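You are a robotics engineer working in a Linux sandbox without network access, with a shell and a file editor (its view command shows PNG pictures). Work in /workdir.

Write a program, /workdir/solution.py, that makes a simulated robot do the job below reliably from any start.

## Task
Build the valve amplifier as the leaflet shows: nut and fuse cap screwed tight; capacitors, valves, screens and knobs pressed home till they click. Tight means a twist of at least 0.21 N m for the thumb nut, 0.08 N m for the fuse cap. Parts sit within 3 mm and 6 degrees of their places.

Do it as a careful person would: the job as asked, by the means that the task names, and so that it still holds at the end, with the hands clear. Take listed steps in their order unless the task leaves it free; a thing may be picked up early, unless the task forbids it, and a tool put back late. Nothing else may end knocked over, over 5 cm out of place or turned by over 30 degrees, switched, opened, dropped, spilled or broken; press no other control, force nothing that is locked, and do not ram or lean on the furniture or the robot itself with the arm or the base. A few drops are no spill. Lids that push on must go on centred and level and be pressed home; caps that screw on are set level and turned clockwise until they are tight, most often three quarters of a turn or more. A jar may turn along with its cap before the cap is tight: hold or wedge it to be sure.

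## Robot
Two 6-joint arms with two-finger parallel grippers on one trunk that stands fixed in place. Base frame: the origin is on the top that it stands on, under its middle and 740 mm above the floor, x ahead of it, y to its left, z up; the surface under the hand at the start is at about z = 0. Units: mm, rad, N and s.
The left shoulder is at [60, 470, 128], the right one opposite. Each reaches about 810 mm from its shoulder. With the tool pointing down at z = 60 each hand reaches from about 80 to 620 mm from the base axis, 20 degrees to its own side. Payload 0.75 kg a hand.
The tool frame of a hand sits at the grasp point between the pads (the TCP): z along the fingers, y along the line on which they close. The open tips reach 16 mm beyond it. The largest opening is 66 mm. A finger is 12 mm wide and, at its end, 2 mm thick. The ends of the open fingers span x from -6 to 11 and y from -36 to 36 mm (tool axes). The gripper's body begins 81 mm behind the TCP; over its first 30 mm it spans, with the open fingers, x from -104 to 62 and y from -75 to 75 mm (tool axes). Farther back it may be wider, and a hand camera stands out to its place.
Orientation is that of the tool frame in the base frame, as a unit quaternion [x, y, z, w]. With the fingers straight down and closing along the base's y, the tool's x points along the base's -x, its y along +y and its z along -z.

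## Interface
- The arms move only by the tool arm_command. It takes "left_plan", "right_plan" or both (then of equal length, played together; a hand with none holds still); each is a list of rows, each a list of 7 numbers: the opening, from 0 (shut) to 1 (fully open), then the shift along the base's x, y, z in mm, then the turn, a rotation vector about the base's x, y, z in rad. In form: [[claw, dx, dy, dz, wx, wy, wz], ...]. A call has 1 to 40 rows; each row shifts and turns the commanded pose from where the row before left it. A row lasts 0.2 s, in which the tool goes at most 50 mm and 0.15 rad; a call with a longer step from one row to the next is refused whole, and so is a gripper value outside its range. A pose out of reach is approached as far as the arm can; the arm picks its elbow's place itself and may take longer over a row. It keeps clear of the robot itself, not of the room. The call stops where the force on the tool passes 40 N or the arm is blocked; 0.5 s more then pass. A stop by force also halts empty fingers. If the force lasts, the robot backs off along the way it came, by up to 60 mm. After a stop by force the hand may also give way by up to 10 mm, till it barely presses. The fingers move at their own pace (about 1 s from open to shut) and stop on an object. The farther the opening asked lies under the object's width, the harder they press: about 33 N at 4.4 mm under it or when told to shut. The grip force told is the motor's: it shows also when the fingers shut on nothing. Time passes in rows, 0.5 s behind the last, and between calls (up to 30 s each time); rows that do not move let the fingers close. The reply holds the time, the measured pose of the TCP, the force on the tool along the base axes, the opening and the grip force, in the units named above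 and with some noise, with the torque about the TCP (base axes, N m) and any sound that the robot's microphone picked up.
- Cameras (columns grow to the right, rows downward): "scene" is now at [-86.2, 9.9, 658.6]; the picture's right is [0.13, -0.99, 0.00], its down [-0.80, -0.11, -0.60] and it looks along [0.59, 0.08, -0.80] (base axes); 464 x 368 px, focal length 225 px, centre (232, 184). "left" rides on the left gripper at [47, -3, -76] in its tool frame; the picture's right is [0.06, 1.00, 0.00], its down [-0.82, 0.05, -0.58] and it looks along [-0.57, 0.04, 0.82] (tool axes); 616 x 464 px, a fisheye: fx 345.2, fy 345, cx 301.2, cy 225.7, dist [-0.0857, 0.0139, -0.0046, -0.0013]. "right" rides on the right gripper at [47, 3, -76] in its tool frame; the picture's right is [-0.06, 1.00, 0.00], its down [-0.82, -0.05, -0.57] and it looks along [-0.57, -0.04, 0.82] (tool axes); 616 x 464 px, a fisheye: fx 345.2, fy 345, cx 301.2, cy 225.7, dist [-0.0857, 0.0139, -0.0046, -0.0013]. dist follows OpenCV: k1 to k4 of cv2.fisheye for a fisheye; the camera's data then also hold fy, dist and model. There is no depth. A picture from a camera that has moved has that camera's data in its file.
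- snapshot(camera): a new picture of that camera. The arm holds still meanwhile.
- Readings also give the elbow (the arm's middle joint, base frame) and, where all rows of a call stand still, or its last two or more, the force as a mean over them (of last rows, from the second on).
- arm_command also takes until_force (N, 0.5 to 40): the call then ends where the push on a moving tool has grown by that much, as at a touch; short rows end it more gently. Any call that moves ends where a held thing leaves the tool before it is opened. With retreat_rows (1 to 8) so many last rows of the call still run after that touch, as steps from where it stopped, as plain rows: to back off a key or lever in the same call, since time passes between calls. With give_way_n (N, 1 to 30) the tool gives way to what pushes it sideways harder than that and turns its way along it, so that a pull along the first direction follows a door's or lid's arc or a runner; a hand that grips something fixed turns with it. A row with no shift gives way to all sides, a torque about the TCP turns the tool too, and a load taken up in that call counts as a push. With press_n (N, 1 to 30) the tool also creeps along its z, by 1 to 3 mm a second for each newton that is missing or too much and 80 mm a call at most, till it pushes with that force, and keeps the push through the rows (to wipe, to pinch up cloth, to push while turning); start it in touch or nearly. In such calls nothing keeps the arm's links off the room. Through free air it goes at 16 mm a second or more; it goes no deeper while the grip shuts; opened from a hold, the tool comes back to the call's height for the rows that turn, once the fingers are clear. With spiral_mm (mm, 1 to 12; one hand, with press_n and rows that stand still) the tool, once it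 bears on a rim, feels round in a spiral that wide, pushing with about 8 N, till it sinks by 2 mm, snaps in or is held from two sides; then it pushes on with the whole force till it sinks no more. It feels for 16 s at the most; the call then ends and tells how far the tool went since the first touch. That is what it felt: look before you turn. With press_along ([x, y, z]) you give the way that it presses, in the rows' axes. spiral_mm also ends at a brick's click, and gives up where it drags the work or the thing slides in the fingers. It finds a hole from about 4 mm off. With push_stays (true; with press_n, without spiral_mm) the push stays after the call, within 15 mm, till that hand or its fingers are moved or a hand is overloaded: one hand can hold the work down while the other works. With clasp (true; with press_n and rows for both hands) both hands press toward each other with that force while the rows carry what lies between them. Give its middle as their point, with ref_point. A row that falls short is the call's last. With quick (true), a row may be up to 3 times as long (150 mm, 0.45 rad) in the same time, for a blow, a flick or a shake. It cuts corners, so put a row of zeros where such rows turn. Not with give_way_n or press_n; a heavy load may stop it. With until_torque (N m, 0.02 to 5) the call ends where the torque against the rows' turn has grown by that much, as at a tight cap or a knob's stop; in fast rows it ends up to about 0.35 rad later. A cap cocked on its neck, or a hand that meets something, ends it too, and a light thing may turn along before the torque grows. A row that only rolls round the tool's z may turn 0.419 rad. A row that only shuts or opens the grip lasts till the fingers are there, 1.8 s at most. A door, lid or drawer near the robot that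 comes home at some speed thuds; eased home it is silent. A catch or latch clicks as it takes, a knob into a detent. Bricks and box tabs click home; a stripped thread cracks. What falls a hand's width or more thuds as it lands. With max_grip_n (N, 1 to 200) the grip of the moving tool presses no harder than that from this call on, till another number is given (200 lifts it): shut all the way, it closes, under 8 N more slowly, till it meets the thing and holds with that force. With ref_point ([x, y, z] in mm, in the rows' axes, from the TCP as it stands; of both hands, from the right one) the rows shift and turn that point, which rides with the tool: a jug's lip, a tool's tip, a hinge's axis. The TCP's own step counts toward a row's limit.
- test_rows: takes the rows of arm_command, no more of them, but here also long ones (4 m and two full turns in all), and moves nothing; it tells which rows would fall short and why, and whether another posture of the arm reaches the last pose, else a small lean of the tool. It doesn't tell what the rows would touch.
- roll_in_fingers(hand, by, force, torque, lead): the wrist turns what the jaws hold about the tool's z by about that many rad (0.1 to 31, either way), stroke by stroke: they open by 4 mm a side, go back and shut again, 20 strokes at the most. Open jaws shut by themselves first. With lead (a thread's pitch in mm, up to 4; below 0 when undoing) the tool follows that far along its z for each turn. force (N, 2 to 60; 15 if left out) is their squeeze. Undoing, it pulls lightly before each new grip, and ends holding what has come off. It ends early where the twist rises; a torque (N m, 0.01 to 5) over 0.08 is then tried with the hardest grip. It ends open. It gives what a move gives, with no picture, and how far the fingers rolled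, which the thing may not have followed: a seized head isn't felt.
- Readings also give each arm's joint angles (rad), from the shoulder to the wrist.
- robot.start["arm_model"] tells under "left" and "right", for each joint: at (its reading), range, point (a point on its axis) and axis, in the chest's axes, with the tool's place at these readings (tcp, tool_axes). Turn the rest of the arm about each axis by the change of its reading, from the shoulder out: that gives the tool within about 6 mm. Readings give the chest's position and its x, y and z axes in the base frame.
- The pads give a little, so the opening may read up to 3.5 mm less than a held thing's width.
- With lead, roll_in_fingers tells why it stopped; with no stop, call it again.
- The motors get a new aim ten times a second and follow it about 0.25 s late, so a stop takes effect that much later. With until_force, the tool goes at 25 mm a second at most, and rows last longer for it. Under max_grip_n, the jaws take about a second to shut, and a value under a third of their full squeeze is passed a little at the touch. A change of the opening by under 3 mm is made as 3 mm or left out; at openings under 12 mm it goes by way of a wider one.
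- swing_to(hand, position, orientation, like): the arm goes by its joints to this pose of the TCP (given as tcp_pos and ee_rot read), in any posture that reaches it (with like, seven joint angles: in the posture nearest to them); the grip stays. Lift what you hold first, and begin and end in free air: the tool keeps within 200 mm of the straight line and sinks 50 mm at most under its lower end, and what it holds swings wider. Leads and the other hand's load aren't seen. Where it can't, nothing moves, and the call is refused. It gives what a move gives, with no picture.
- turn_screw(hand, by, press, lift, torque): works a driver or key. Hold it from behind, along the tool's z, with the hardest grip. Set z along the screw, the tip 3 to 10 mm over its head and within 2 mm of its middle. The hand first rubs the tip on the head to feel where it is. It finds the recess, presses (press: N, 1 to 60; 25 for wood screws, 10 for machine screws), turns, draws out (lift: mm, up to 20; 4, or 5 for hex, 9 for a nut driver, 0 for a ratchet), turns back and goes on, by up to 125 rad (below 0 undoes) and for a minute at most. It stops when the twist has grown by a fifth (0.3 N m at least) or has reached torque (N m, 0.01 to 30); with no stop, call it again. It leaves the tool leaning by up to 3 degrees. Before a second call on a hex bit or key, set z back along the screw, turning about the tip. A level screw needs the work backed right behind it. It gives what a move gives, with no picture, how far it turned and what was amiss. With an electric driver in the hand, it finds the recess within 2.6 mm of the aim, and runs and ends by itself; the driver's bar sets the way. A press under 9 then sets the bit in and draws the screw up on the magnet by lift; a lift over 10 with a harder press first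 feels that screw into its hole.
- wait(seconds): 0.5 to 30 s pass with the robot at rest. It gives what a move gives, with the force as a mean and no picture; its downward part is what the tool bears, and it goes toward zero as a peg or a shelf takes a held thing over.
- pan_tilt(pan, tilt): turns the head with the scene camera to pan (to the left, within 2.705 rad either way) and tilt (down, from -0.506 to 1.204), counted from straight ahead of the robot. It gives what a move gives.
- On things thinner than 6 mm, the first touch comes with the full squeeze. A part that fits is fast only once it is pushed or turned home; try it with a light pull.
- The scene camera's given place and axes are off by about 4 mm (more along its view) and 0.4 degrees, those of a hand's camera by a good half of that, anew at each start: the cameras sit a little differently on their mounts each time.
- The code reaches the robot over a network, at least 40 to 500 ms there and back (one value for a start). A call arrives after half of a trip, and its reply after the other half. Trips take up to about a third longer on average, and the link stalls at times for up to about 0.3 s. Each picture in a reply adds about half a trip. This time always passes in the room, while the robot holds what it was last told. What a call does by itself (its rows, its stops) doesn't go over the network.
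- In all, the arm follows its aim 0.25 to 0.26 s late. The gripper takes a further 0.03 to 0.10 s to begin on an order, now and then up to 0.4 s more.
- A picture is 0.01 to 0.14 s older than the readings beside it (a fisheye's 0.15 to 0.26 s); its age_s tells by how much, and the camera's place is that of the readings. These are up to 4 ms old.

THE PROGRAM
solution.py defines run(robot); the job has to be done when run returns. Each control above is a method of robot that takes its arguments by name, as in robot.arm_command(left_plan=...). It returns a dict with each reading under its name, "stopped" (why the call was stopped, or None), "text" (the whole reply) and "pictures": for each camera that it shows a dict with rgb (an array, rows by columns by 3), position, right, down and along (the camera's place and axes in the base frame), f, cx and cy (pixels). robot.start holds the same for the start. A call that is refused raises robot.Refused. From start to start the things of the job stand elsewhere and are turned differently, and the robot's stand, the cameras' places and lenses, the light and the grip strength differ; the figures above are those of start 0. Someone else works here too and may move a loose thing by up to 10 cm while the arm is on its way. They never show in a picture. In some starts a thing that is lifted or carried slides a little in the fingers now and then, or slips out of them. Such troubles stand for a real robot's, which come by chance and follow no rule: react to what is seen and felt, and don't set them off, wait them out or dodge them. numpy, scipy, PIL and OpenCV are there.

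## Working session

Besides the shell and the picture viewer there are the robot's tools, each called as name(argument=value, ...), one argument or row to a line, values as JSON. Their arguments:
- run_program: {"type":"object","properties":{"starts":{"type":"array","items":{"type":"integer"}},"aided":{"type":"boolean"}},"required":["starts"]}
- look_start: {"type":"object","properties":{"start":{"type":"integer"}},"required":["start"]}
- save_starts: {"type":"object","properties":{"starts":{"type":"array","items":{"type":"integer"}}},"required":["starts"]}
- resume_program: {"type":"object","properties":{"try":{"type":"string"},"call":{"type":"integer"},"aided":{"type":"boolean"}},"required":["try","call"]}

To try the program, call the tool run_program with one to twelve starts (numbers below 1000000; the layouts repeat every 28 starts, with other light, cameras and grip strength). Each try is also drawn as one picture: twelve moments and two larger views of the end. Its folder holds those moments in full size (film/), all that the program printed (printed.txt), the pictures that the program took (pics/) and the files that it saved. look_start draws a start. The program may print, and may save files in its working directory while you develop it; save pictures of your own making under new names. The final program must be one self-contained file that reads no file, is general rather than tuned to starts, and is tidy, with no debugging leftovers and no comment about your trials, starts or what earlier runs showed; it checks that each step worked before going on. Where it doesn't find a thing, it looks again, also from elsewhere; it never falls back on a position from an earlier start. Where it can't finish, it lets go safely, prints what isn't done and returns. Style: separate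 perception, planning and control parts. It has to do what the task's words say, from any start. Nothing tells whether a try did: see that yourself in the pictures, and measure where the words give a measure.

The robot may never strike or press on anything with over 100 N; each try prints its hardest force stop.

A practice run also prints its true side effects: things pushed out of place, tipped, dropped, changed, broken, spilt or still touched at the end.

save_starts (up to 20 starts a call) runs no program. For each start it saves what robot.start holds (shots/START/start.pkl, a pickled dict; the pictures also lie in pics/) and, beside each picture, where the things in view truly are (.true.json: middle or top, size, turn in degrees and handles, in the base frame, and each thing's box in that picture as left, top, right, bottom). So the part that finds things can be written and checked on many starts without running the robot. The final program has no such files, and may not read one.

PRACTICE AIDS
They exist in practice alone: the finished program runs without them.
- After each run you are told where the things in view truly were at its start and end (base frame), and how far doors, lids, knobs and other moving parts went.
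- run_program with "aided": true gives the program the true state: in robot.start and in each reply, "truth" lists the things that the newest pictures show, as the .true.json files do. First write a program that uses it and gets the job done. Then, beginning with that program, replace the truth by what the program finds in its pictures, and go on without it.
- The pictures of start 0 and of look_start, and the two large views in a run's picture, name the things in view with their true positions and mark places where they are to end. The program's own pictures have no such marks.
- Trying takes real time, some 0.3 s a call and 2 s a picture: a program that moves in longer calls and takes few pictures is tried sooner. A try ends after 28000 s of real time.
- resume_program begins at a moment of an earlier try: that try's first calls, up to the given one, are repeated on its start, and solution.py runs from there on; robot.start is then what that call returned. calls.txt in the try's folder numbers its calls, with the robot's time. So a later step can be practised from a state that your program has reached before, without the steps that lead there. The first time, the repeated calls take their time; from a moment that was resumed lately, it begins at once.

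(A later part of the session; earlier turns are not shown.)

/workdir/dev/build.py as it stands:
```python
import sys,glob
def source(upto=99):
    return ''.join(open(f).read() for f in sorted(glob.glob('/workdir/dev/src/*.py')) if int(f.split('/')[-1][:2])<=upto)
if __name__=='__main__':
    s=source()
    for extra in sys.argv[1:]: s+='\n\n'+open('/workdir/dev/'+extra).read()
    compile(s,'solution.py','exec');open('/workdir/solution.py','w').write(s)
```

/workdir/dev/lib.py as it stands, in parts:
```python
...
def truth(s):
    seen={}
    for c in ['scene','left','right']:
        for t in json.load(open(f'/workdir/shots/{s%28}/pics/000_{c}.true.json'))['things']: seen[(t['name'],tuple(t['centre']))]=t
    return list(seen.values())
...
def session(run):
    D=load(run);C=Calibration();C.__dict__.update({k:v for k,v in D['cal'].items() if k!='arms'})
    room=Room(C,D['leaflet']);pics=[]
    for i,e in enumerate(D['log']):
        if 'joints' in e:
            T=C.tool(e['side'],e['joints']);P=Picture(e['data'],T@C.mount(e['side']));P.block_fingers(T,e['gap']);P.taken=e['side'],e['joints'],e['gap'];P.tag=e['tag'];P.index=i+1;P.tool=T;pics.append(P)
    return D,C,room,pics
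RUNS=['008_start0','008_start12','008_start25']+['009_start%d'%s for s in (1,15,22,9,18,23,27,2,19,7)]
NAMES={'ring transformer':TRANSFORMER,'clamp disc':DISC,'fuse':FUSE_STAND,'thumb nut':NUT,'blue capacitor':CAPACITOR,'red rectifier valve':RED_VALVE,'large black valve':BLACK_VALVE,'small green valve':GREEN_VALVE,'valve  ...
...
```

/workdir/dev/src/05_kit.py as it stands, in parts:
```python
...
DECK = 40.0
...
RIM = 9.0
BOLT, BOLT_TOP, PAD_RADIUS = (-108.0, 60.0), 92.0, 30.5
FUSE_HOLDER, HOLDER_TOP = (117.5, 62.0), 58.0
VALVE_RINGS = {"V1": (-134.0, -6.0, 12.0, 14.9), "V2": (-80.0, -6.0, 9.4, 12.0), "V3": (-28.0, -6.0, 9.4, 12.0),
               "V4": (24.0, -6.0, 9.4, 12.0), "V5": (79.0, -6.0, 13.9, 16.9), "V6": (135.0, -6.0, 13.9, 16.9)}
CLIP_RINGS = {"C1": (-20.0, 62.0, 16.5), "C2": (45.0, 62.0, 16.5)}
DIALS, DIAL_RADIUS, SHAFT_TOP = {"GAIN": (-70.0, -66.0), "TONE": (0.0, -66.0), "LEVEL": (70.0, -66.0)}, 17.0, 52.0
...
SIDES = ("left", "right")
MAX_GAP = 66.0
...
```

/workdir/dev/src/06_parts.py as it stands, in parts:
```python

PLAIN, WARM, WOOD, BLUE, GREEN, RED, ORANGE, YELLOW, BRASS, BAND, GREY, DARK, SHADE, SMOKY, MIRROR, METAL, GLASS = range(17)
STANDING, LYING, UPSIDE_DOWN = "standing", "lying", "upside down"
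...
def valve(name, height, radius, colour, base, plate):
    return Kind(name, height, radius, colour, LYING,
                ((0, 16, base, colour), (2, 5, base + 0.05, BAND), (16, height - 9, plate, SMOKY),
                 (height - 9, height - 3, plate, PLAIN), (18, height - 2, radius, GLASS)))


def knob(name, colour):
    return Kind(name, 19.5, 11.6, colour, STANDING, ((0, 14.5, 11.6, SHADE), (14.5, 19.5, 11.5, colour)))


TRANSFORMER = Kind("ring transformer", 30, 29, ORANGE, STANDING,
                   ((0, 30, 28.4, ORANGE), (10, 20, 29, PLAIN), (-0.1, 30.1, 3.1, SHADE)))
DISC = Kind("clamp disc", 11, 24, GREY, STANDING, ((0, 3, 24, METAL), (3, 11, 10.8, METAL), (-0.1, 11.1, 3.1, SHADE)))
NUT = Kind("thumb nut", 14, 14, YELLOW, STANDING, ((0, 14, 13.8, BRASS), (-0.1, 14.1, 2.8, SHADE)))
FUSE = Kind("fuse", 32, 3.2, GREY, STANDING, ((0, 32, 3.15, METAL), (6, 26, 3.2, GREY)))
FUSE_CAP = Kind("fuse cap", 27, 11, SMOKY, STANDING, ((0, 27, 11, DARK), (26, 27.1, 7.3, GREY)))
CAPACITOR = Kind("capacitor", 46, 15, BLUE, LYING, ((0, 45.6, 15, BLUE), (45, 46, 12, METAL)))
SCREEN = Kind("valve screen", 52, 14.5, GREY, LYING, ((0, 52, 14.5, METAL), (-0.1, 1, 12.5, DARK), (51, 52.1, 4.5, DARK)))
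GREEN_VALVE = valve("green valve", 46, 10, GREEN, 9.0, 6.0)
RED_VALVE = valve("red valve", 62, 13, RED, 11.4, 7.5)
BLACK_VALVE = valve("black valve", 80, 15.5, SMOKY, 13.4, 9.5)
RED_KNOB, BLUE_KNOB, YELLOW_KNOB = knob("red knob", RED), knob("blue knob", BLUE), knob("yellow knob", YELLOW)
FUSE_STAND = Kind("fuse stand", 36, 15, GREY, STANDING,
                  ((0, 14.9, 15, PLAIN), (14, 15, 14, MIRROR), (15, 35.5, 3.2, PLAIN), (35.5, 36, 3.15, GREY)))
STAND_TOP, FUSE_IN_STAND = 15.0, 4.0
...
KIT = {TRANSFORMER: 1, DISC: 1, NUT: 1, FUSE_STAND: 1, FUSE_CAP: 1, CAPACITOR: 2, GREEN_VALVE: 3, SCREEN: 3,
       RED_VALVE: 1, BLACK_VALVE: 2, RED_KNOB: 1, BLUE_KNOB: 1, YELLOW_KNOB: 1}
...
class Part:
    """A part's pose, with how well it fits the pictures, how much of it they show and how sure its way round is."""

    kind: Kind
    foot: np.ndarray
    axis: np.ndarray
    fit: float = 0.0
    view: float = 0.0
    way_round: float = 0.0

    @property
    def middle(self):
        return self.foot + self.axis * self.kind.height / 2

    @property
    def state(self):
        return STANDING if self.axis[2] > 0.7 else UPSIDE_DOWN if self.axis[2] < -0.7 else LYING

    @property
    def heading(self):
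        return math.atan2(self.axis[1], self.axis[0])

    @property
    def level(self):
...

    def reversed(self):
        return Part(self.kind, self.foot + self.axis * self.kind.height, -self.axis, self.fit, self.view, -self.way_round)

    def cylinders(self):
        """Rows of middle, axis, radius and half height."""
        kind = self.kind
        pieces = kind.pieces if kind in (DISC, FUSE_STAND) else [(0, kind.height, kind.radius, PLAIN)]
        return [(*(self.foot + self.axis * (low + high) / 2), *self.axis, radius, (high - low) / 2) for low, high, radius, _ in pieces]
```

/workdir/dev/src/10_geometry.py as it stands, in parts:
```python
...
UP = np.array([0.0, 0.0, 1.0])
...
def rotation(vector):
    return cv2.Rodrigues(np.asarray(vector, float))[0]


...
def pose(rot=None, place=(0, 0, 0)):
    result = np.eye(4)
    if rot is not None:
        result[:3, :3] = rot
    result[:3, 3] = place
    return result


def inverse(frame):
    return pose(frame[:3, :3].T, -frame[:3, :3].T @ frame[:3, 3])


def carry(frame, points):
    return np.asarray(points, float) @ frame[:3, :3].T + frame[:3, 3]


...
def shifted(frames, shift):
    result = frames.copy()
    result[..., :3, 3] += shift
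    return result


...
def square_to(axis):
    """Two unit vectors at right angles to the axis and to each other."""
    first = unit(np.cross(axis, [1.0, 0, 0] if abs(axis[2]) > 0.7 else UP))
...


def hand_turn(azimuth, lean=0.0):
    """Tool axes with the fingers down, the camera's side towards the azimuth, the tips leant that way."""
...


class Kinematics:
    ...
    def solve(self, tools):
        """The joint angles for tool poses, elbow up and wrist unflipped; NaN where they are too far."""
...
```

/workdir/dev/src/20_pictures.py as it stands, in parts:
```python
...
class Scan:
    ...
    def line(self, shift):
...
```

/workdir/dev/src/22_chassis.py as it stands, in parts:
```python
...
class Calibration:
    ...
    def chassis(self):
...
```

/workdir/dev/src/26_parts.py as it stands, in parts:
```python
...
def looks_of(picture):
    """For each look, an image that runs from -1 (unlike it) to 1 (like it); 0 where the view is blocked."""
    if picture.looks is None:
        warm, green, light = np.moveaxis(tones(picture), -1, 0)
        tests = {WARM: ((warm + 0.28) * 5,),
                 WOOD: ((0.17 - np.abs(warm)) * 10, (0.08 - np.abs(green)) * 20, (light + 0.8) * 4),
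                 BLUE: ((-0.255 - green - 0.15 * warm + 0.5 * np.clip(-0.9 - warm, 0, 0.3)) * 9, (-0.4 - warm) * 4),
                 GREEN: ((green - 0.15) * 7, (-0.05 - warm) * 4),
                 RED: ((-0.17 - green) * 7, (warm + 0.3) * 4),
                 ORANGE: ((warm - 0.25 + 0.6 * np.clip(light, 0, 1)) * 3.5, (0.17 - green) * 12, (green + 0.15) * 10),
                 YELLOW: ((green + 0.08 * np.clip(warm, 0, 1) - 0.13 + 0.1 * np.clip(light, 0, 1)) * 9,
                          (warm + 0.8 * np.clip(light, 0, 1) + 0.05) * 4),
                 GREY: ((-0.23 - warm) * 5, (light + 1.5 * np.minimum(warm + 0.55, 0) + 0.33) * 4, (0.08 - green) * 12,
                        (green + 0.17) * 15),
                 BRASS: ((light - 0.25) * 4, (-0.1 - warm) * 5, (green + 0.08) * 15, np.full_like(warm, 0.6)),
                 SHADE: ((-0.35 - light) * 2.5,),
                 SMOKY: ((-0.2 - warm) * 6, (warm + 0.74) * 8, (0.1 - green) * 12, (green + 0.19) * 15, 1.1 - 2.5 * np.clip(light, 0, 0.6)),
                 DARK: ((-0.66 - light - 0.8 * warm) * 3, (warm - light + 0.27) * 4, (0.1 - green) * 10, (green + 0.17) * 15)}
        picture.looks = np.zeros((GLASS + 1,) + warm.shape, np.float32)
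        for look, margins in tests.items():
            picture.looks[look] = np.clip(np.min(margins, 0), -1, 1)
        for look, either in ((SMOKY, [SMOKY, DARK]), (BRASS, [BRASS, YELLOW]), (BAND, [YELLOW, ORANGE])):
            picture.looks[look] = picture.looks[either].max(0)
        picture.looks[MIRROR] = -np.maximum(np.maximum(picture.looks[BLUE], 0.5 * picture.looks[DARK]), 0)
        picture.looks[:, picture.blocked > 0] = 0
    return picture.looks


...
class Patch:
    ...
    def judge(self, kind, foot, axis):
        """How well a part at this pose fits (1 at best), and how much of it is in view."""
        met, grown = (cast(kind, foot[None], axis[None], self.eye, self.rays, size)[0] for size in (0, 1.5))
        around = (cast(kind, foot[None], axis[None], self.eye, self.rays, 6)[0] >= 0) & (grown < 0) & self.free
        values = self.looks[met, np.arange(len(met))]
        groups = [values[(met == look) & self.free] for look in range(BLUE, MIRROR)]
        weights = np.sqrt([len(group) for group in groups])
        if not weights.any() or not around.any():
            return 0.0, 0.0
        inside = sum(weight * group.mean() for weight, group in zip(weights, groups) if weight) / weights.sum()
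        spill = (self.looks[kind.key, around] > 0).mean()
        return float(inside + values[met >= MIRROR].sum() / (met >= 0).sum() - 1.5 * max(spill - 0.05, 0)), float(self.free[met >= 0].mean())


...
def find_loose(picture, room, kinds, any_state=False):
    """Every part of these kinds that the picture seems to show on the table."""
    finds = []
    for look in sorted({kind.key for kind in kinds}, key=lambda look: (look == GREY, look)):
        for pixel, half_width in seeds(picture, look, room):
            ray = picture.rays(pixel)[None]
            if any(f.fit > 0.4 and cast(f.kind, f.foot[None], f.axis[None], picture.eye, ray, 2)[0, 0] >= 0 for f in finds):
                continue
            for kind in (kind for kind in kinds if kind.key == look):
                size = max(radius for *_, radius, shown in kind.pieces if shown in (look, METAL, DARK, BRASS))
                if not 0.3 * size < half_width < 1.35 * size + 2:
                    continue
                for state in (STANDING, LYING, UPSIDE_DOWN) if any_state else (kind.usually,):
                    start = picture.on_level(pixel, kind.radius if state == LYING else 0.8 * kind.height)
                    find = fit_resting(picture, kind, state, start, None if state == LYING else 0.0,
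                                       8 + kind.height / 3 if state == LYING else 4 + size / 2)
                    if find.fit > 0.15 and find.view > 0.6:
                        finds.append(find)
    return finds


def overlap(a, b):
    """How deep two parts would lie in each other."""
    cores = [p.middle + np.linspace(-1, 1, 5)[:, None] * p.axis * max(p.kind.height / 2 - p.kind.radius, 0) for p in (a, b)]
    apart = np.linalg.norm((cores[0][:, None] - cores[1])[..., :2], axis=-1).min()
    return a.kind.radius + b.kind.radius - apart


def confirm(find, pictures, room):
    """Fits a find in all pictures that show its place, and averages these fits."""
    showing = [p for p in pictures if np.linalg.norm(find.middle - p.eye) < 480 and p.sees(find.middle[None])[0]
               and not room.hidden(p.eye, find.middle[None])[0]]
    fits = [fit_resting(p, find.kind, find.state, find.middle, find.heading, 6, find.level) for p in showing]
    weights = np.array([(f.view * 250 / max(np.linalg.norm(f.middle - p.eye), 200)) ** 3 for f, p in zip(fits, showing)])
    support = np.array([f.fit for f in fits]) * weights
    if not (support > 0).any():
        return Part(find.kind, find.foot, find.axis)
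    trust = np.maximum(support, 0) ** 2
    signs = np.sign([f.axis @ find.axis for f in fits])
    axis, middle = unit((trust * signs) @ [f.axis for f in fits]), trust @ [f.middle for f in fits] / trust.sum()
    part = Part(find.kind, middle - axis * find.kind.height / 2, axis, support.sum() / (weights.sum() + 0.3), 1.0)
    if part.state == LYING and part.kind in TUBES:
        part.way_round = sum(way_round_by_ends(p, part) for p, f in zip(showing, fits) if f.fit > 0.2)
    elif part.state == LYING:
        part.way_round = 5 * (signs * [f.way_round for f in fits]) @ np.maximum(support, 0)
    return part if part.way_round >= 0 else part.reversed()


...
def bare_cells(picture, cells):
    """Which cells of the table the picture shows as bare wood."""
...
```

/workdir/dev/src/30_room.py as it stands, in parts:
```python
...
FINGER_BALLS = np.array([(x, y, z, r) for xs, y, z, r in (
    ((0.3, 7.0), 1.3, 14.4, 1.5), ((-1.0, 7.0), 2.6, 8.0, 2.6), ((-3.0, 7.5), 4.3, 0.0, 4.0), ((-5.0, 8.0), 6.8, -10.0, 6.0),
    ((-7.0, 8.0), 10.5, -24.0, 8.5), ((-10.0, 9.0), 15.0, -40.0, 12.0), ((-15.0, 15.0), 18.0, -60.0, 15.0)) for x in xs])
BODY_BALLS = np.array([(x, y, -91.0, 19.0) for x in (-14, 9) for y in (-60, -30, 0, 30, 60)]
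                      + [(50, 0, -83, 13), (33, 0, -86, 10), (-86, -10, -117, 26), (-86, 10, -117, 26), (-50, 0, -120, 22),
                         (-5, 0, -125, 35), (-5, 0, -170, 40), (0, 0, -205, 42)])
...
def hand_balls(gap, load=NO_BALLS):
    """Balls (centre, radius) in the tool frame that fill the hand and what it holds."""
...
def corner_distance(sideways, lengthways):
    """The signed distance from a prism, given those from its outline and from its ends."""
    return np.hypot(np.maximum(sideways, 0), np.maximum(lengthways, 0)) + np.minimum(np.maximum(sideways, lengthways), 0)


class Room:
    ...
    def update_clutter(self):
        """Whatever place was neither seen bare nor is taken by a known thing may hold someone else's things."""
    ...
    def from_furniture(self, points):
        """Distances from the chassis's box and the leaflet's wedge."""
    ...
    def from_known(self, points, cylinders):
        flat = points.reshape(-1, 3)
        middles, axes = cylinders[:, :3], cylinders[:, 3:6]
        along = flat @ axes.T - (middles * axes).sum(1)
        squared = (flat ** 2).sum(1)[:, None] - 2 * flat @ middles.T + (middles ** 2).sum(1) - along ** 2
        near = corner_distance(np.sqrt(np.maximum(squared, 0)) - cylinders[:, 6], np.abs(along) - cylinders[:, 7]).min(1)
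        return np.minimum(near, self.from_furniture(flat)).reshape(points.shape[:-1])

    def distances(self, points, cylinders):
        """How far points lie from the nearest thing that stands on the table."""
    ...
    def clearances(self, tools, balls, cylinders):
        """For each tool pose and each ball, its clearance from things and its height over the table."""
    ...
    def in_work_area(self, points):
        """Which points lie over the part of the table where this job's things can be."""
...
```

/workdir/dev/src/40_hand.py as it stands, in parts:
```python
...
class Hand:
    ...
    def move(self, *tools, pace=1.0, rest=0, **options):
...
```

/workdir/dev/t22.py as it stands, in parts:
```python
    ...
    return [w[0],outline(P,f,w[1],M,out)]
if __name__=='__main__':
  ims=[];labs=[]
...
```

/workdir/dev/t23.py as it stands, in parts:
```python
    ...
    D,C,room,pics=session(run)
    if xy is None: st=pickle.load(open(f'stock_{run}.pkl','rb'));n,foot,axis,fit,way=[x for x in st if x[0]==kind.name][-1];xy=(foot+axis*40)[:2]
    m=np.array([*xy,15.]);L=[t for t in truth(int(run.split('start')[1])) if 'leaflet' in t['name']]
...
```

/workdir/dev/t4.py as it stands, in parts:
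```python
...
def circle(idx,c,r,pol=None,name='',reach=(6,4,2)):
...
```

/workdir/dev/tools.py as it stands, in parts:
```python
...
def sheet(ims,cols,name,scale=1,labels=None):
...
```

View /workdir/v/a.png

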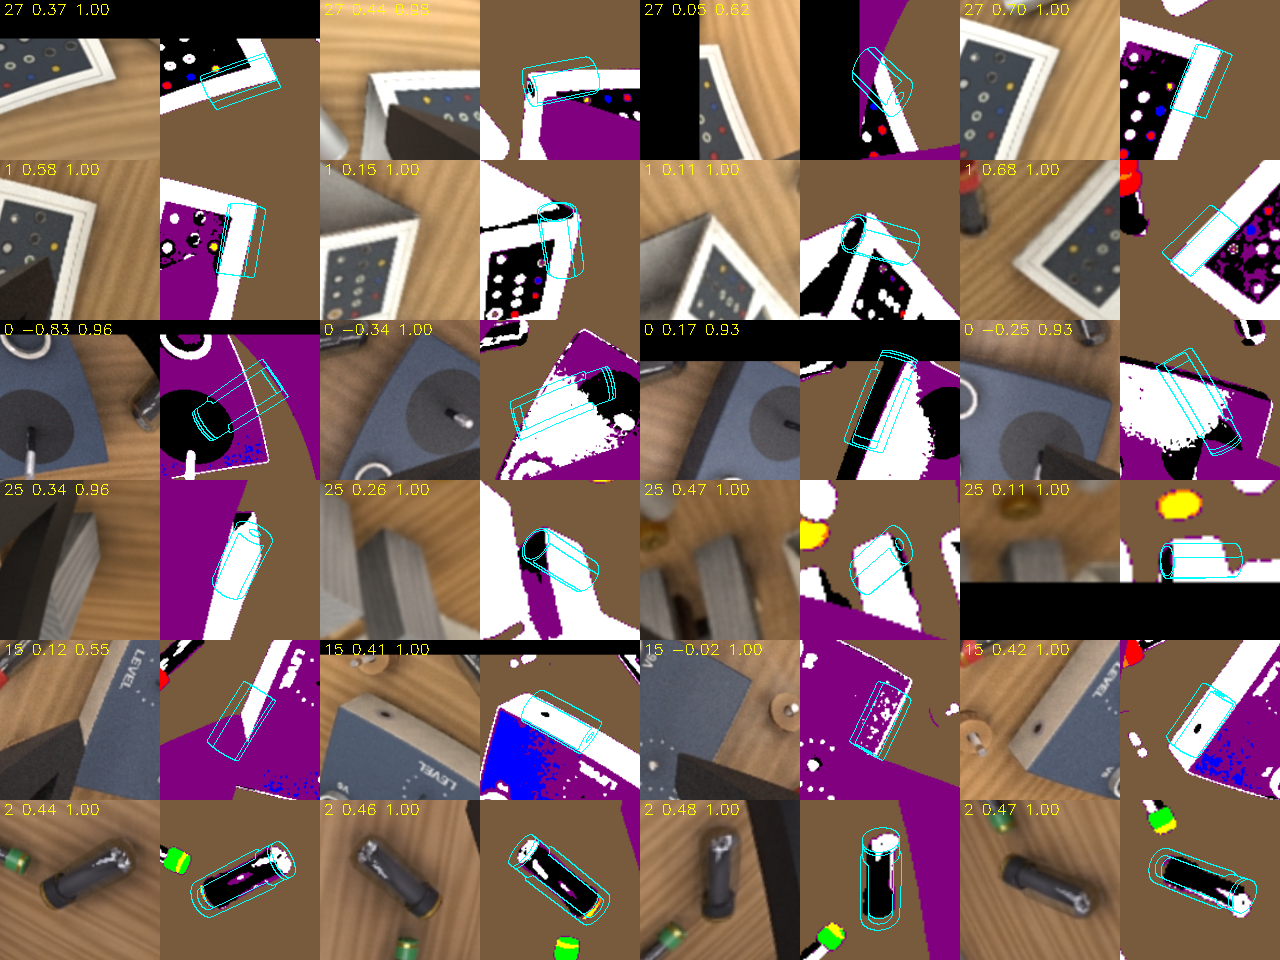

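```bash
cd /workdir/dev; python3 - <<'EOF'
p='src/06_parts.py';s=open(p).read()
s=s.replace("DARK, SHADE, SMOKY, MIRROR, METAL, GLASS = range(17)","DARK, SHADE, LIT, SMOKY, MIRROR, METAL, GLASS = range(18)")
s=s.replace("(2, 5, base + 0.05, BAND)","(2, 5, base + 0.05, BAND if colour == SMOKY else PLAIN)")
s=s.replace("(14.5, 19.5, 11.5, colour))","(14.5, 19.5, 11.5, colour), (19, 19.6, 2.5, LIT))")
open(p,'w').write(s)
p='src/26_parts.py';s=open(p).read()
s=s.replace(", (BAND, [YELLOW, ORANGE])):","):")
s=s.replace("""                 SHADE: (""","""                 BAND: (np.maximum((green - 0.035) * 14, -0.2), np.maximum((warm + 0.35) * 4, -0.2)),
                 LIT: ((light + 0.6) * 2.5,),
                 SHADE: (""")
s=s.replace("1.5 * max(spill - 0.05, 0))","1.5 * spill)")
s=s.replace("""    part = Part(find.kind, middle - axis * find.kind.height / 2, axis, support.sum() / (weights.sum() + 0.3), 1.0)
""","""    scatter = np.array([np.linalg.norm(f.middle - middle) + 20 * np.linalg.norm(np.cross(f.axis, axis)) for f in fits])
    fit = np.minimum(support, support / (1 + (scatter / 8) ** 4)).sum() / (weights.sum() + 0.3)
    part = Part(find.kind, middle - axis * find.kind.height / 2, axis, fit, 1.0)
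""")
s=s.replace("""def overlap(a, b):
    \"\"\"How deep two parts would lie in each other.\"\"\"
    cores = [p.middle + np.linspace(-1, 1, 5)[:, None] * p.axis * max(p.kind.height / 2 - p.kind.radius, 0) for p in (a, b)]
    apart = np.linalg.norm((cores[0][:, None] - cores[1])[..., :2], axis=-1).min()
""","""def overlap(a, b):
    \"\"\"How deep two parts would lie in each other.\"\"\"
    apart = np.linalg.norm((a.core[:, None] - b.core)[..., :2], axis=-1).min()
""")
s=s.replace("if find.fit > 0.15 and find.view > 0.6:","if find.fit > 0.15 and find.view > 0.6 and room.from_furniture(find.core).min() > kind.radius - 3:")
open(p,'w').write(s)
p='src/06_parts.py';s=open(p).read()
s=s.replace('''    def reversed(self):''','''    @property
    def core(self):
        """Points along its axis that lie a radius or more from its ends."""
        return self.middle + np.linspace(-1, 1, 5)[:, None] * self.axis * max(self.kind.height / 2 - self.kind.radius, 0)

    def reversed(self):''')
open(p,'w').write(s)
EOF
export OMP_NUM_THREADS=1; python3 t14.py 0 > o0.txt 2>&1 & python3 t14.py 1 > o1.txt 2>&1; wait; cat o0.txt o1.txt
```

```text
008_start0 17s err 2.7/5.5 black valve fit 0.50 err 5.5 way 0.00; black valve fit 0.49 err 4.6 way 0.69; extra valve screen 0.17 [504. -66.]; extra black valve 0.16 [31.  6.]
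008_start25 27s err 1.5/2.1 extra valve screen 0.30 [ 492. -240.]; extra valve screen 0.22 [ 398. -249.]
009_start15 35s err 2.5/4.0 
009_start9 21s err 3.0/6.2 black valve fit 0.44 err 6.2 way 0.69; extra valve screen 0.21 [ 542. -101.]; extra valve screen 0.18 [230. 613.]
009_start23 32s err 6.2/8.0 extra valve screen 0.24 [525. -97.]; extra valve screen 0.16 [ 525. -142.]
009_start2 26s err 2.2/4.6 extra black valve 0.25 [ 422. -544.]; extra black valve 0.22 [ 361. -547.]
009_start7 28s err 7.9/12.8 valve screen fit 0.72 err 11.3 way 0.10; valve screen fit 0.68 err 12.8 way 0.02; capacitor fit 0.60 err 10.1 way 0.65; red valve fit 0.40 err 10.2 way 3.57
008_start12 18s err 4.1/5.7 valve screen fit 0.34 err 3.3 way 1.39
009_start1 20s err 2.5/4.0 black valve fit 0.52 err 2.1 way 0.59; extra valve screen 0.28 [531. -99.]
009_start22 33s err 3.2/6.3 green valve fit 0.40 err 6.3 way 2.11
009_start18 35s err 1.3/1.9 
009_start27 41s err 4.2/8.7 black valve fit 0.33 err 3.4 way 0.13; extra valve screen 0.26 [525. -56.]; extra valve screen 0.16 [521.  -7.]
009_start19 23s err 5.1/6.9 
```

```bash
cd /workdir/dev; python3 - <<'EOF'
from lib import *
for s in (0,5):
  for t in truth(s):
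    if t['name'] in NAMES: print({k:v for k,v in t.items() if k not in('box',)})
  print()
  break
EOF
```

```text
{'name': 'ring transformer', 'centre': [306.0, 281.0, 15.0], 'size': [58.0, 58.0, 30.0], 'yaw': -163.0, 'tilt': 0, 'foot_top_z': [0.0, 30.0]}
{'name': 'clamp disc', 'centre': [333.0, 503.0, 6.0], 'size': [48.0, 48.0, 11.0], 'yaw': -27.0, 'tilt': 0, 'foot_top_z': [0.0, 11.0]}
{'name': 'fuse', 'centre': [368.0, -166.0, 20.0], 'size': [6.0, 6.0, 32.0], 'yaw': -111.0, 'tilt': 0, 'foot_top_z': [4.0, 36.0]}
{'name': 'thumb nut', 'centre': [416.0, -222.0, 7.0], 'size': [28.0, 28.0, 14.0], 'yaw': 70.0, 'tilt': 0, 'foot_top_z': [0.0, 14.0]}
{'name': 'blue capacitor', 'centre': [147.0, 90.0, 15.0], 'size': [30.0, 30.0, 46.0], 'yaw': -35.0, 'tilt': 90, 'foot_top_z': [0.0, 30.0]}
{'name': 'blue capacitor', 'centre': [451.0, -152.0, 15.0], 'size': [30.0, 30.0, 46.0], 'yaw': 165.0, 'tilt': 90, 'foot_top_z': [0.0, 30.0]}
{'name': 'red rectifier valve', 'centre': [221.0, -144.0, 13.0], 'size': [26.0, 26.0, 62.0], 'yaw': 112.0, 'tilt': 90, 'foot_top_z': [0.0, 26.0]}
{'name': 'large black valve', 'centre': [598.0, 454.0, 16.0], 'size': [31.0, 31.0, 80.0], 'yaw': 178.0, 'tilt': 90, 'foot_top_z': [0.0, 31.0]}
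{'name': 'large black valve', 'centre': [409.0, 277.0, 16.0], 'size': [31.0, 31.0, 80.0], 'yaw': 124.0, 'tilt': 90, 'foot_top_z': [0.0, 31.0]}
{'name': 'small green valve', 'centre': [514.0, 365.0, 10.0], 'size': [20.0, 20.0, 46.0], 'yaw': -3.0, 'tilt': 88, 'foot_top_z': [-1.0, 20.0]}
{'name': 'valve screen', 'centre': [107.0, -8.0, 15.0], 'size': [29.0, 29.0, 52.0], 'yaw': 62.0, 'tilt': 90, 'foot_top_z': [0.0, 29.0]}
{'name': 'small green valve', 'centre': [358.0, -254.0, 10.0], 'size': [20.0, 20.0, 46.0], 'yaw': -146.0, 'tilt': 88, 'foot_top_z': [-1.0, 20.0]}
{'name': 'valve screen', 'centre': [171.0, 355.0, 15.0], 'size': [29.0, 29.0, 52.0], 'yaw': -126.0, 'tilt': 90, 'foot_top_z': [0.0, 29.0]}
{'name': 'small green valve', 'centre': [223.0, 435.0, 10.0], 'size': [20.0, 20.0, 46.0], 'yaw': 142.0, 'tilt': 88, 'foot_top_z': [-1.0, 20.0]}
{'name': 'valve screen', 'centre': [537.0, -204.0, 15.0], 'size': [29.0, 29.0, 52.0], 'yaw': 108.0, 'tilt': 90, 'foot_top_z': [0.0, 29.0]}
```

look_start(
  start=0,
)

```text
t: 0.0
left_tcp_pos: [339.9, 92.7, 225.2]
left_ee_rot: [0.003, 1.0, 0.006, -0.005]
left_ft_force: [-0.1, -1.3, -1.0]
left_moment: [0.0, -0.04, 0.0]
left_finger_gap: 65.9
left_grasp_force: 0.1
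left_joint angles: [0.932, 0.421, 0.0, 0.991, 0.002, 1.745, 0.925]
left_elbow: [165.9, 328.0, 377.2]
right_tcp_pos: [326.9, -131.8, 226.4]
right_ee_rot: [-0.003, 1.0, -0.005, -0.004]
right_ft_force: [-0.3, 0.0, -0.1]
right_moment: [-0.01, 0.02, 0.0]
right_finger_gap: 65.9
right_grasp_force: 0.0
right_joint angles: [0.902, 0.26, 0.0, 1.232, 0.0, 1.663, 0.897]
right_elbow: [143.1, -363.9, 403.0]
chest position: [0.1, -0.0, 128.1]
chest axes: [[1.0, 0.0, 0.0], [0.0, 1.0, 0.0], [0.0, 0.0, 1.0]]
head pan, tilt: [0.133, 0.932]
pictures: runs/010_start0/pics/000_scene.png, runs/010_start0/pics/000_right.png, runs/010_start0/pics/000_left.png
```

```bash
cd /workdir; python3 -c "
import cv2
im=cv2.imread('runs/010_start0/pics/000_scene.png');print(im.shape)
"; cat runs/010_start0/pics/000_scene.json | head -c 600; ls runs/010_start0/pics
```

```text
(368, 464, 3)
{"position": [-86.2, 9.9, 658.6], "right": [0.1327, -0.9912, 0.0], "down": [-0.7958, -0.1066, -0.5961], "along": [0.5908, 0.0791, -0.8029], "f": 225.1, "cx": 232.0, "cy": 184.0, "age_s": 0.1}000_left.json
000_left.png
000_right.json
000_right.png
000_scene.json
000_scene.png
```

View /workdir/runs/010_start0/pics/000_scene.png

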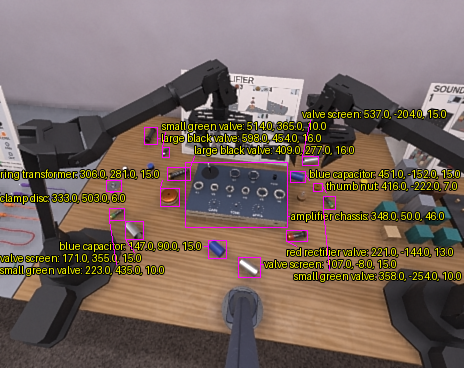

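```bash
cd /workdir/dev; cat >> src/06_parts.py <<'EOF'


SLIDE, PRESS, SCREW = "slide", "press", "screw"


@dataclass(frozen=True)
class Seat:
    """A step of the leaflet: a part's place on the chassis, and the heights of its foot at the entry and at home."""

    name: str
    kind: Kind
    at: tuple
    entry: float
    home: float
    way: str
    torque: float = 0.0

    def frame(self, chassis, height):
        return shifted(chassis, chassis[:3, :3] @ [*self.at[:2], height])


STEPS = (
    Seat("transformer", TRANSFORMER, BOLT, BOLT_TOP, DECK, SLIDE),
    Seat("clamp disc", DISC, BOLT, BOLT_TOP, DECK + 30, SLIDE),
    Seat("thumb nut", NUT, BOLT, BOLT_TOP, DECK + 41, SCREW, 0.21),
    Seat("fuse", FUSE, FUSE_HOLDER, HOLDER_TOP, DECK + 2, SLIDE),
    Seat("fuse cap", FUSE_CAP, FUSE_HOLDER, DECK + 34, DECK + 10, SCREW, 0.08),
    *(Seat(name, CAPACITOR, CLIP_RINGS[name], DECK + RIM, DECK, PRESS) for name in ("C1", "C2")),
    *(Seat(name, GREEN_VALVE, VALVE_RINGS[name], DECK + RIM, DECK, PRESS) for name in ("V2", "V3", "V4")),
    *(Seat("screen " + name, SCREEN, VALVE_RINGS[name], DECK + 46, DECK, PRESS) for name in ("V2", "V3", "V4")),
    Seat("V1", RED_VALVE, VALVE_RINGS["V1"], DECK + RIM, DECK, PRESS),
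    *(Seat(name, BLACK_VALVE, VALVE_RINGS[name], DECK + RIM, DECK, PRESS) for name in ("V5", "V6")),
    *(Seat(name, kind, DIALS[name], SHAFT_TOP, DECK + 1, PRESS)
      for name, kind in (("GAIN", RED_KNOB), ("TONE", BLUE_KNOB), ("LEVEL", YELLOW_KNOB))))
EOF
cat > src/32_moves.py <<'EOF'


# =====================================================================================================
# Planning: grips, and the way of a part to its seat
# =====================================================================================================

# For each kind: the width that the fingers meet, the height of their tips in a grip from above, and that of a slanted grip.
HOLDS = {TRANSFORMER: (58, 6, 15), DISC: (21.6, 4.8, 8), NUT: (28, 2.5, 7), FUSE: (6.3, 20, 25), FUSE_CAP: (22, 9, 15),
         CAPACITOR: (30, 20, 28), SCREEN: (29, 25, 31), GREEN_VALVE: (20, 19, 30), RED_VALVE: (26, 29, 38),
         BLACK_VALVE: (31, 40, 47), RED_KNOB: (23, 5, 11), BLUE_KNOB: (23, 5, 11), YELLOW_KNOB: (23, 5, 11)}
TIP, PAD_MIDDLE = 15.8, 3.0
UPRIGHT_SLANTS, RAISING_SLANTS = (0, 10, -10, 20, -20, 28, -28), (36, 43, 50, -48, -55, -61)
RELAYING_SLANTS = (75, -75, 90, -90, 105, -105, 128, -128, 142, -142)
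SPINS = np.array([pose(rotation(UP * angle)) for angle in np.arange(24) * math.pi / 12])


class Grip:
    """How a part sits in the fingers: they close across its axis, and slant by so many degrees from it."""

    def __init__(self, kind, slant):
        self.kind, self.slant = kind, slant
        self.width, tips, height = HOLDS[kind]
        angle = math.radians(slant)
        if slant in UPRIGHT_SLANTS:
            pad, height = 10.0, tips + (TIP - 10) * math.cos(angle) + 5 * abs(math.sin(angle))
        else:
            pad = np.clip(TIP - (kind.radius - 1.5 - 5 * abs(math.cos(angle))) / abs(math.sin(angle)), 2, 13)
        turn = hand_turn(0, angle)
        self.tool = pose(turn, UP * height - turn @ [0 if kind in (NUT, FUSE_CAP) else PAD_MIDDLE, 0, pad])

    @property
    def load(self):
        """Balls in the tool frame that fill the part."""
        kind = self.kind
        heights = np.linspace(0.3 * min(kind.radius, kind.height), kind.height - 0.3 * min(kind.radius, kind.height), 4)
        if kind.height > 1.5 * kind.radius:
            centres, radius = heights[:, None] * UP, kind.radius
        else:
            radius = kind.height / 2 + 1
            centres = (kind.radius - radius + 2) * SPINS[::3, :3, 0] + UP * kind.height / 2
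        return np.c_[carry(inverse(self.tool), centres), np.full(len(centres), radius)]


def part_frame(foot, axis):
    """A frame at a part's foot with z along its axis; for a lying part x points straight down."""
    y, x = square_to(axis)
    return pose(np.column_stack([x, y, axis] if abs(axis[2]) < 0.7 else [y, x, axis]), foot)


@dataclass
class Stance:
    """Where a hand stands to take or leave a part, and how far it opens there."""

    tool: np.ndarray
    opening: float


@dataclass
class Move:
    """One carry of a part, to its seat or to a stop on the table."""

    side: str
    grip: Grip
    take: Stance
    leave: Stance
    stop: Part
    cost: float


class MovePlanner:
    """Finds the safest chain of carries from where a part is to its seat, with stops on the table to change the grip or the hand."""

    HOVER, STOP_COST = 50.0, 14.0

    def __init__(self, room, part, seat):
        self.room, self.seat = room, seat
        self.part = Part(FUSE, part.foot + UP * FUSE_IN_STAND, UP) if part.kind is FUSE_STAND else part
        self.cylinders = room.cylinders(without=part)

    def rate(self, arm, grip, frames, rise):
        """For each frame of the part, the cost of the best stance, its tool pose and its opening."""
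        tools = frames[:, None] @ SPINS @ grip.tool
        roll = np.abs(tools[..., 2, 1])
        lying = np.abs(frames[:, None, 2, 2]) < 0.7
        usable = (tools[..., 2, 2] < -0.45) & (roll < 0.3) & (lying | (np.arange(len(SPINS)) % (1 + (len(frames) > 1)) == 0))
        ease = np.full(usable.shape, -1.0)
        ease[usable] = np.minimum(arm.ease(tools[usable]), arm.ease(shifted(tools[usable], UP * rise)) + 0.05)
        usable = ease > 0
        costs, openings = np.full(usable.shape, np.inf), np.zeros(usable.shape)
        if usable.any():
            q, chosen = arm.solve(tools[usable]), tools[usable]
            things, table = self.room.clearances(np.array([chosen, shifted(chosen, UP * 40)]), BODY_BALLS, self.cylinders)
            body = np.minimum(things.min((0, 2)), table.min((0, 2)) + 4)
            base = (np.where(body > 5, 0.04 * np.maximum(22 - body, 0) ** 2, np.inf) + 25 * np.maximum(0.25 - ease[usable], 0)
                    + 12 * roll[usable] + 0.5 * np.abs(q[:, 3]) + 0.4 * np.abs(q[:, 5]) + 4 * np.maximum(0.8 - q[:, 4], 0))
            choices = []
            for spare, extra in ((16, 0.0), (10, 1.0), (6, 3.0)):
                opening = min(grip.width + spare, MAX_GAP)
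                things, table = self.room.clearances(chosen, hand_balls(opening)[:2 * len(FINGER_BALLS)], self.cylinders)
                near = things.min(-1)
                allowed = (near > -3) & (table.min(-1) > -1)
                choices.append((np.where(allowed, base + extra + 0.5 * np.maximum(4 - near, 0) ** 2, np.inf), opening))
            costs[usable] = np.min([cost for cost, _ in choices], 0)
            openings[usable] = np.array([opening for _, opening in choices])[np.argmin([cost for cost, _ in choices], 0)]
        best = np.arange(len(frames)), costs.argmin(1)
        return costs[best], tools[best], openings[best]

    def stops(self, count, lying):
        """Poses of the part at free places of the table that lie near its way."""
        spots = self.room.cells[::8, ::8].reshape(-1, 3)
        spots = spots[self.room.in_work_area(spots)]
        kind = self.part.kind
        free = self.room.distances(spots + UP * 10, self.cylinders) - (kind.height / 2 if lying else kind.radius)
        target = self.seat.frame(self.room.calibration.chassis, 0)[:3, 3]
        detour = np.linalg.norm(spots - self.part.middle, axis=1) + np.linalg.norm(spots - target, axis=1)
        order = np.argsort(detour + 6 * np.maximum(60 - free, 0))
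        order = order[free[order] > 22][:count]
        extras = 0.004 * detour[order] + 0.1 * np.maximum(50 - free[order], 0)
        if not lying:
            return [Part(kind, spot, UP) for spot in spots[order]], extras
        axes = SPINS[::3, :3, 0]
        return ([Part(kind, spot + UP * kind.radius - axis * kind.height / 2, axis) for spot in spots[order] for axis in axes],
                np.repeat(extras, len(axes)))

    def search(self, slants, stops, extras, shunned):
        """The first carry of the cheapest chain over these stops, or None."""
        start, end = part_frame(self.part.foot, self.part.axis), self.seat.frame(self.room.calibration.chassis, self.seat.home)
        between = np.array([part_frame(stop.foot, stop.axis) for stop in stops]).reshape(-1, 4, 4)
        holds, rated = [(side, Grip(self.part.kind, slant)) for side in SIDES for slant in slants], []
        for side, grip in holds:
            arm = self.room.calibration.arms[side]
            here = self.rate(arm, grip, start[None], self.HOVER)
            there = self.rate(arm, grip, end[None], self.seat.entry - self.seat.home + 15)
            here[0][0] += 12 * shunned.count((side, grip.slant))
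            there[0][0] += 0.004 * grip.slant ** 2 + 0.25 * abs(grip.slant)
            if grip.slant not in ((0,) if self.seat.way == SCREW else UPRIGHT_SLANTS):
                there[0][0] = np.inf
            rated.append([np.concatenate(v) for v in zip(here, there, self.rate(arm, grip, between, self.HOVER))])
        costs = np.array([cost for cost, _, _ in rated])
        to_go = np.r_[np.inf, 0.0, np.full(len(stops), np.inf)]
        for _ in range(3):
            onward = (costs + to_go).min(1)
            to_go[2:] = (costs[:, 2:] + onward[:, None]).min(0) + self.STOP_COST + extras
        totals = costs[:, :1] + costs + to_go
        hold, node = np.unravel_index(totals.argmin(), totals.shape)
        if not np.isfinite(totals[hold, node]):
            return None
        take, leave = (Stance(rated[hold][1][i], rated[hold][2][i]) for i in (0, node))
        return Move(*holds[hold], take, leave, stops[node - 2] if node > 1 else None, totals[hold, node])

    def plan(self, shunned=()):
        """The next carry; grips (side, slant) that have failed are shunned."""
        best = self.search(UPRIGHT_SLANTS, [], np.zeros(0), shunned)
        if (best is None or best.cost > 1.5 * self.STOP_COST) and self.part.kind is not FUSE:
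            best = self.search(UPRIGHT_SLANTS + RAISING_SLANTS, *self.stops(90, False), shunned)
        if best is None or best.cost > 5.5 * self.STOP_COST:
            (standing, a), (lying, b) = self.stops(40, False), self.stops(25, True)
            wider = self.search(UPRIGHT_SLANTS + RAISING_SLANTS + RELAYING_SLANTS, standing + lying, np.r_[a, b], shunned)
            best = min(filter(None, (best, wider)), key=lambda move: move.cost, default=None)
        return best
EOF
cat > t24.py <<'EOF'
from lib import *
KINDS={k.name:k for k in KIT}
def stocked(run):
    D,C,room,pics=session(run)
    room.parts=[Part(KINDS[n],f,a,fit,1,w) for n,f,a,fit,w in pickle.load(open(f'stock_{run}.pkl','rb'))]
    for P in pics: room.bare|=bare_cells(P,room.cells)
    room.update_clutter();return room,pics
if __name__=='__main__':
  for run in RUNS[int(sys.argv[1])::2]:
    room,pics=stocked(run);loose=list(room.parts);out=[];t=time.time()
    for seat in STEPS:
        tgt=seat.frame(room.calibration.chassis,seat.home)[:3,3]
        part=min([p for p in loose if p.kind is (FUSE_STAND if seat.kind is FUSE else seat.kind)],key=lambda p:np.linalg.norm(p.middle-tgt));loose.remove(part);w=''
        for k in range(5):
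            m=MovePlanner(room,part,seat).plan()
            if m is None: w+='NONE';break
            if k==0: w+='%.0f:'%m.cost
            w+='%s%d%s '%(m.side[0],m.grip.slant,'' if m.take.opening>=min(66,m.grip.width+16) else '!');room.parts.remove(part)
            part=m.stop or Part(seat.kind,tgt,UP);room.parts.append(part)
            if m.stop is None: break
        out.append(seat.name[-4:].replace(' ','')+' '+w.strip())
    print(run[4:],'%.0fs'%(time.time()-t),' | '.join(out),flush=True)
EOF
export OMP_NUM_THREADS=1; python3 t24.py 0 > o0.txt 2>&1 & python3 t24.py 1 > o1.txt 2>&1; wait; cat o0.txt o1.txt
```

```text
Still running in the background as job /tmp/bash_jobs.1000/8a8152ee4dbf (pid 3173).
```

```bash
cd /workdir/dev; cat o0.txt o1.txt; kill -- -$(cat /tmp/bash_jobs.1000/8a8152ee4dbf/pid)
```

```text
start0 134s rmer 0:l0 | disc 0:l0 | nut 17:r0 l0 | fuse 0:r0 | cap 17:l0 r0 | C1 21:r28 | C2 22:l43 l-10 | V2 32:l36 l0 | V3 19:r-61 l0 | V4 17:l-55 l0 | nV2 38:l-142 l-61 l0 | nV3 22:l-48 l0 | nV4 19:r-48 l0 | V1 18:r-48 l0 | V5 34:l-90 l-48 r0 | V6 37:l-90 l28 | GAIN 8:r-20 | TONE 0:l0 | EVEL 1:r0
start25 101s rmer 0:l0 | disc 0:l0 | nut 16:r10 l0 | fuse 0:l0 | cap 0:l0 | C1 18:l-61 l0 | C2 40:l28 | V2 34:l-90 l-48 l0 | V3 17:l-61 l0 | V4 17:l43 l0 | nV2 18:l-55 l0 | nV3 20:l43 l0 | nV4 37:l128 l28 | V1 17:r-61 l0 | V5 32:l105 l50 l0 | V6 19:l28 | GAIN 0:l0 | TONE 0:l0 | EVEL 1:l0
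start15 137s rmer 4:l10 | disc 0:l0 | nut 17:r0 l0 | fuse 1:r0 | cap 17:l0 r0 | C1 39:r90 l43 l0 | C2 36:r90 r28 | V2 24:l43 l0 | V3 23:r-61 l0 | V4 34:l-90 l-55 l0 | nV2 33:l128 l43 l0 | nV3 NONE | nV4 26:r43 l-10 | V1 23:l-61 l0 | V5 26:l28 | V6 36:l-105 l28 | GAIN 5:l-10 | TONE 0:l0 | EVEL 0:r0
start9 72s rmer 0:l0 | disc 0:l0 | nut 21:r-28 l0 | fuse 17:r28 | cap 0:l0 | C1 23:r-61 l-10 | C2 37:r-128 l-55 l0 | V2 17:r43 r0 | V3 33:l-90 l-55 l0 | V4 17:l50 l0 | nV2 21:r-61 r0 | nV3 23:r43 r-10 | nV4 21:l28 | V1 21:r-61 r10 | V5 17:l-48 l0 | V6 35:l-90 l-55 l0 | GAIN 0:r0 | TONE 0:l0 | EVEL 0:r0
start23 76s rmer 5:l10 | disc 0:l0 | nut 5:r0 | fuse 9:r-20 | cap 0:l0 | C1 22:r-61 r0 | C2 20:r50 l0 | V2 17:r-61 r0 | V3 17:l50 l0 | V4 18:l-61 l0 | nV2 17:r-48 r0 | nV3 18:r-61 r0 | nV4 18:l50 l0 | V1 17:r43 r0 | V5 33:l90 l50 l0 | V6 16:l-61 l0 | GAIN 0:r0 | TONE 0:l0 | EVEL 12:r-28
start12 154s rmer 0:l0 | disc 0:l0 | nut 17:r10 l0 | fuse 0:l0 | cap 0:l0 | C1 20:l50 l0 | C2 18:r-55 l0 | V2 33:r105 l-55 l0 | V3 33:l-90 r-48 l0 | V4 34:l-105 l-55 l0 | nV2 17:l-61 l0 | nV3 18:r-61 l0 | nV4 28:r-61 l0 | V1 19:r-61 l0 | V5 17:l50 l0 | V6 34:l-90 l-61 l0 | GAIN 2:l0 | TONE 1:l0 | EVEL 1:l0
start1 75s rmer 0:l0 | disc 0:l0 | nut 19:r-20 l0 | fuse 7:l-20 | cap 0:l0 | C1 24:l50! l0 | C2 20:r-48 l0 | V2 17:l50 l0 | V3 21:l50 l0 | V4 22:r-48 l0 | nV2 20:r43 r0 | nV3 24:l28 | nV4 23:r50 l0 | V1 21:r-61 r0 | V5 17:l43 l0 | V6 18:l50 l0 | GAIN 0:r0 | TONE 0:l0 | EVEL 3:r-10
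start22 148s rmer 0:l0 | disc 0:l0 | nut 18:r0 l0 | fuse 0:r0 | cap 18:l0 r0 | C1 35:l105 l43 l0 | C2 17:r43 r0 | V2 17:l50 l0 | V3 34:r-90 r-55 r0 | V4 37:l105 l43 l0 | nV2 33:l90 l43 l0 | nV3 19:r43 r0 | nV4 NONE | V1 36:r-90! r-61 l0 | V5 20:l28 | V6 24:l50 r-10 | GAIN 0:l0 | TONE 0:l0 | EVEL 1:r0
start18 71s rmer 0:l0 | disc 0:l0 | nut 0:r0 | fuse 5:r10 | cap NONE | C1 18:r43 r0 | C2 18:r-61 r0 | V2 29:r-61 r-10 | V3 29:l-48! l0 | V4 17:l50 l0 | nV2 26:r-61 l-10 | nV3 21:r43 r-10 | nV4 19:l-61 l0 | V1 21:r50 l-10 | V5 20:l43 l0 | V6 36:l-90 l-55 l0 | GAIN 11:r-20 | TONE 0:l0 | EVEL 19:r0 l0
```

```bash
cd /workdir/dev; python3 - <<'EOF'
p='src/32_moves.py';s=open(p).read()
a=s.index('    def rate(');b=s.index('    def stops(')
s=s[:a]+'''    def finger_costs(self, tools, grip):
        """For each tool pose, the cost and size of the opening that best keeps the fingers off the neighbours."""
        openings, costs = np.minimum(grip.width + np.array([16, 10, 6]), MAX_GAP), []
        for opening, extra in zip(openings, (0, 1, 3)):
            things, table = self.room.clearances(tools, hand_balls(opening)[:2 * len(FINGER_BALLS)], self.cylinders)
            near = things.min(-1)
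            costs.append(np.where((near > -3) & (table.min(-1) > -1), extra + 0.5 * np.maximum(4 - near, 0) ** 2, np.inf))
        return np.min(costs, 0), openings[np.argmin(costs, 0)]

    def rate(self, arm, grip, frames, rise, in_the_open=False):
        """For each frame of the part, the cost of the best stance, its tool pose and its opening."""
        tools = frames[:, None] @ SPINS @ grip.tool
        roll = np.abs(tools[..., 2, 1])
        usable = (tools[..., 2, 2] < -0.45) & (roll < (0.01 if in_the_open else 0.3))
        if in_the_open:
            usable[:, 1::2] = False
        ease = np.full(usable.shape, -1.0)
        ease[usable] = np.minimum(arm.ease(tools[usable]), arm.ease(shifted(tools[usable], UP * rise)) + 0.05)
        usable = ease > 0
        costs, openings = np.full(usable.shape, np.inf), np.full(usable.shape, min(grip.width + 24, MAX_GAP), float)
        if usable.any():
            q, chosen = arm.solve(tools[usable]), tools[usable]
            things, table = self.room.clearances(chosen, BODY_BALLS, self.cylinders)
            body = np.minimum(things.min(-1), table.min(-1))
            costs[usable] = (np.where(body > 7, 0.04 * np.maximum(22 - body, 0) ** 2, np.inf) + 25 * np.maximum(0.25 - ease[usable], 0)
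                             + 12 * roll[usable] + np.abs(q) @ [0, 0, 0, 0.5, 0, 0.4] + 4 * np.maximum(0.8 - q[:, 4], 0))
            if not in_the_open:
                extra, openings[usable] = self.finger_costs(chosen, grip)
                costs[usable] += extra
        best = np.arange(len(frames)), costs.argmin(1)
        return costs[best], tools[best], openings[best]

'''+s[b:]
s=s.replace("self.rate(arm, grip, between, self.HOVER))])","self.rate(arm, grip, between, self.HOVER, True))])")
open(p,'w').write(s)
p='src/30_room.py';s=open(p).read()
s=s.replace('''        flat = points.reshape(-1, 3)
        middles, axes = cylinders[:, :3], cylinders[:, 3:6]
''','''        flat, cylinders = points.reshape(-1, 3).astype(np.float32), cylinders.astype(np.float32)
        middles, axes = cylinders[:, :3], cylinders[:, 3:6]
''')
s=s.replace("return np.hypot(np.maximum(sideways, 0), np.maximum(lengthways, 0)) +","return np.sqrt(np.maximum(sideways, 0) ** 2 + np.maximum(lengthways, 0) ** 2) +")
open(p,'w').write(s)
EOF
cat > t25.py <<'EOF'
from t24 import *
def plan_view(room,name,extra=()):
    im=np.zeros(room.bare.shape+(3,),np.uint8);im[room.bare]=(150,120,80);im[room.to_clutter<0]=(90,0,90)
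    im[room.from_furniture(room.cells+5*UP)<0]=(60,80,140)
    k=3;im=cv2.resize(im,None,fx=k,fy=k,interpolation=cv2.INTER_NEAREST)
    px=lambda p:tuple(int(v) for v in (((p[:2]-room.CORNER)/5+.5)*k)[::-1])
    for x,y,r,_ in room.ROBOT_POSTS: cv2.circle(im,px(np.array([x,y])),int(r*k/5),(0,0,0),2)
    for p in room.parts:
        cv2.line(im,px(p.core[0]),px(p.core[-1]),(255,255,255) if p not in extra else (255,0,0),int(2*p.kind.radius*k/5));cv2.circle(im,px(p.foot),3,(0,0,255),-1)
    return im[::-1,::-1][:,120:-120].copy()
if __name__=='__main__':
  ims=[]
  for run,kind in (('009_start15',SCREEN),('009_start22',SCREEN),('009_start18',FUSE_CAP)):
    room,pics=stocked(run);bad=[]
    for part in [p for p in room.parts if p.kind is kind]:
        seat=[s for s in STEPS if s.kind is kind][-1];t=time.time();m=MovePlanner(room,part,seat).plan();print(run,part.middle,m and m.cost,time.time()-t)
        if m is None: bad.append(part)
    ims.append(plan_view(room,run,bad))
  sheet(ims,2,'a',0.8)
EOF
OMP_NUM_THREADS=1 python3 t25.py
```

```text
009_start15 [121.36 294.26  14.5 ] 36.959426371853404 1.9088635444641113
009_start15 [ 325.5  -257.25   14.5 ] 25.95790439702302 1.054567813873291
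009_start15 [ 591.52 -167.29   14.5 ] None 1.7169435024261475
009_start22 [ 321.51 -285.22   14.5 ] 17.83403878089576 1.1464107036590576
009_start22 [ 64.49 135.77  14.5 ] 34.579881324272755 2.4029347896575928
009_start22 [ 499.94 -286.72   14.5 ] None 2.261066198348999
009_start18 [607.54 291.48  13.5 ] None 1.8210980892181396
```

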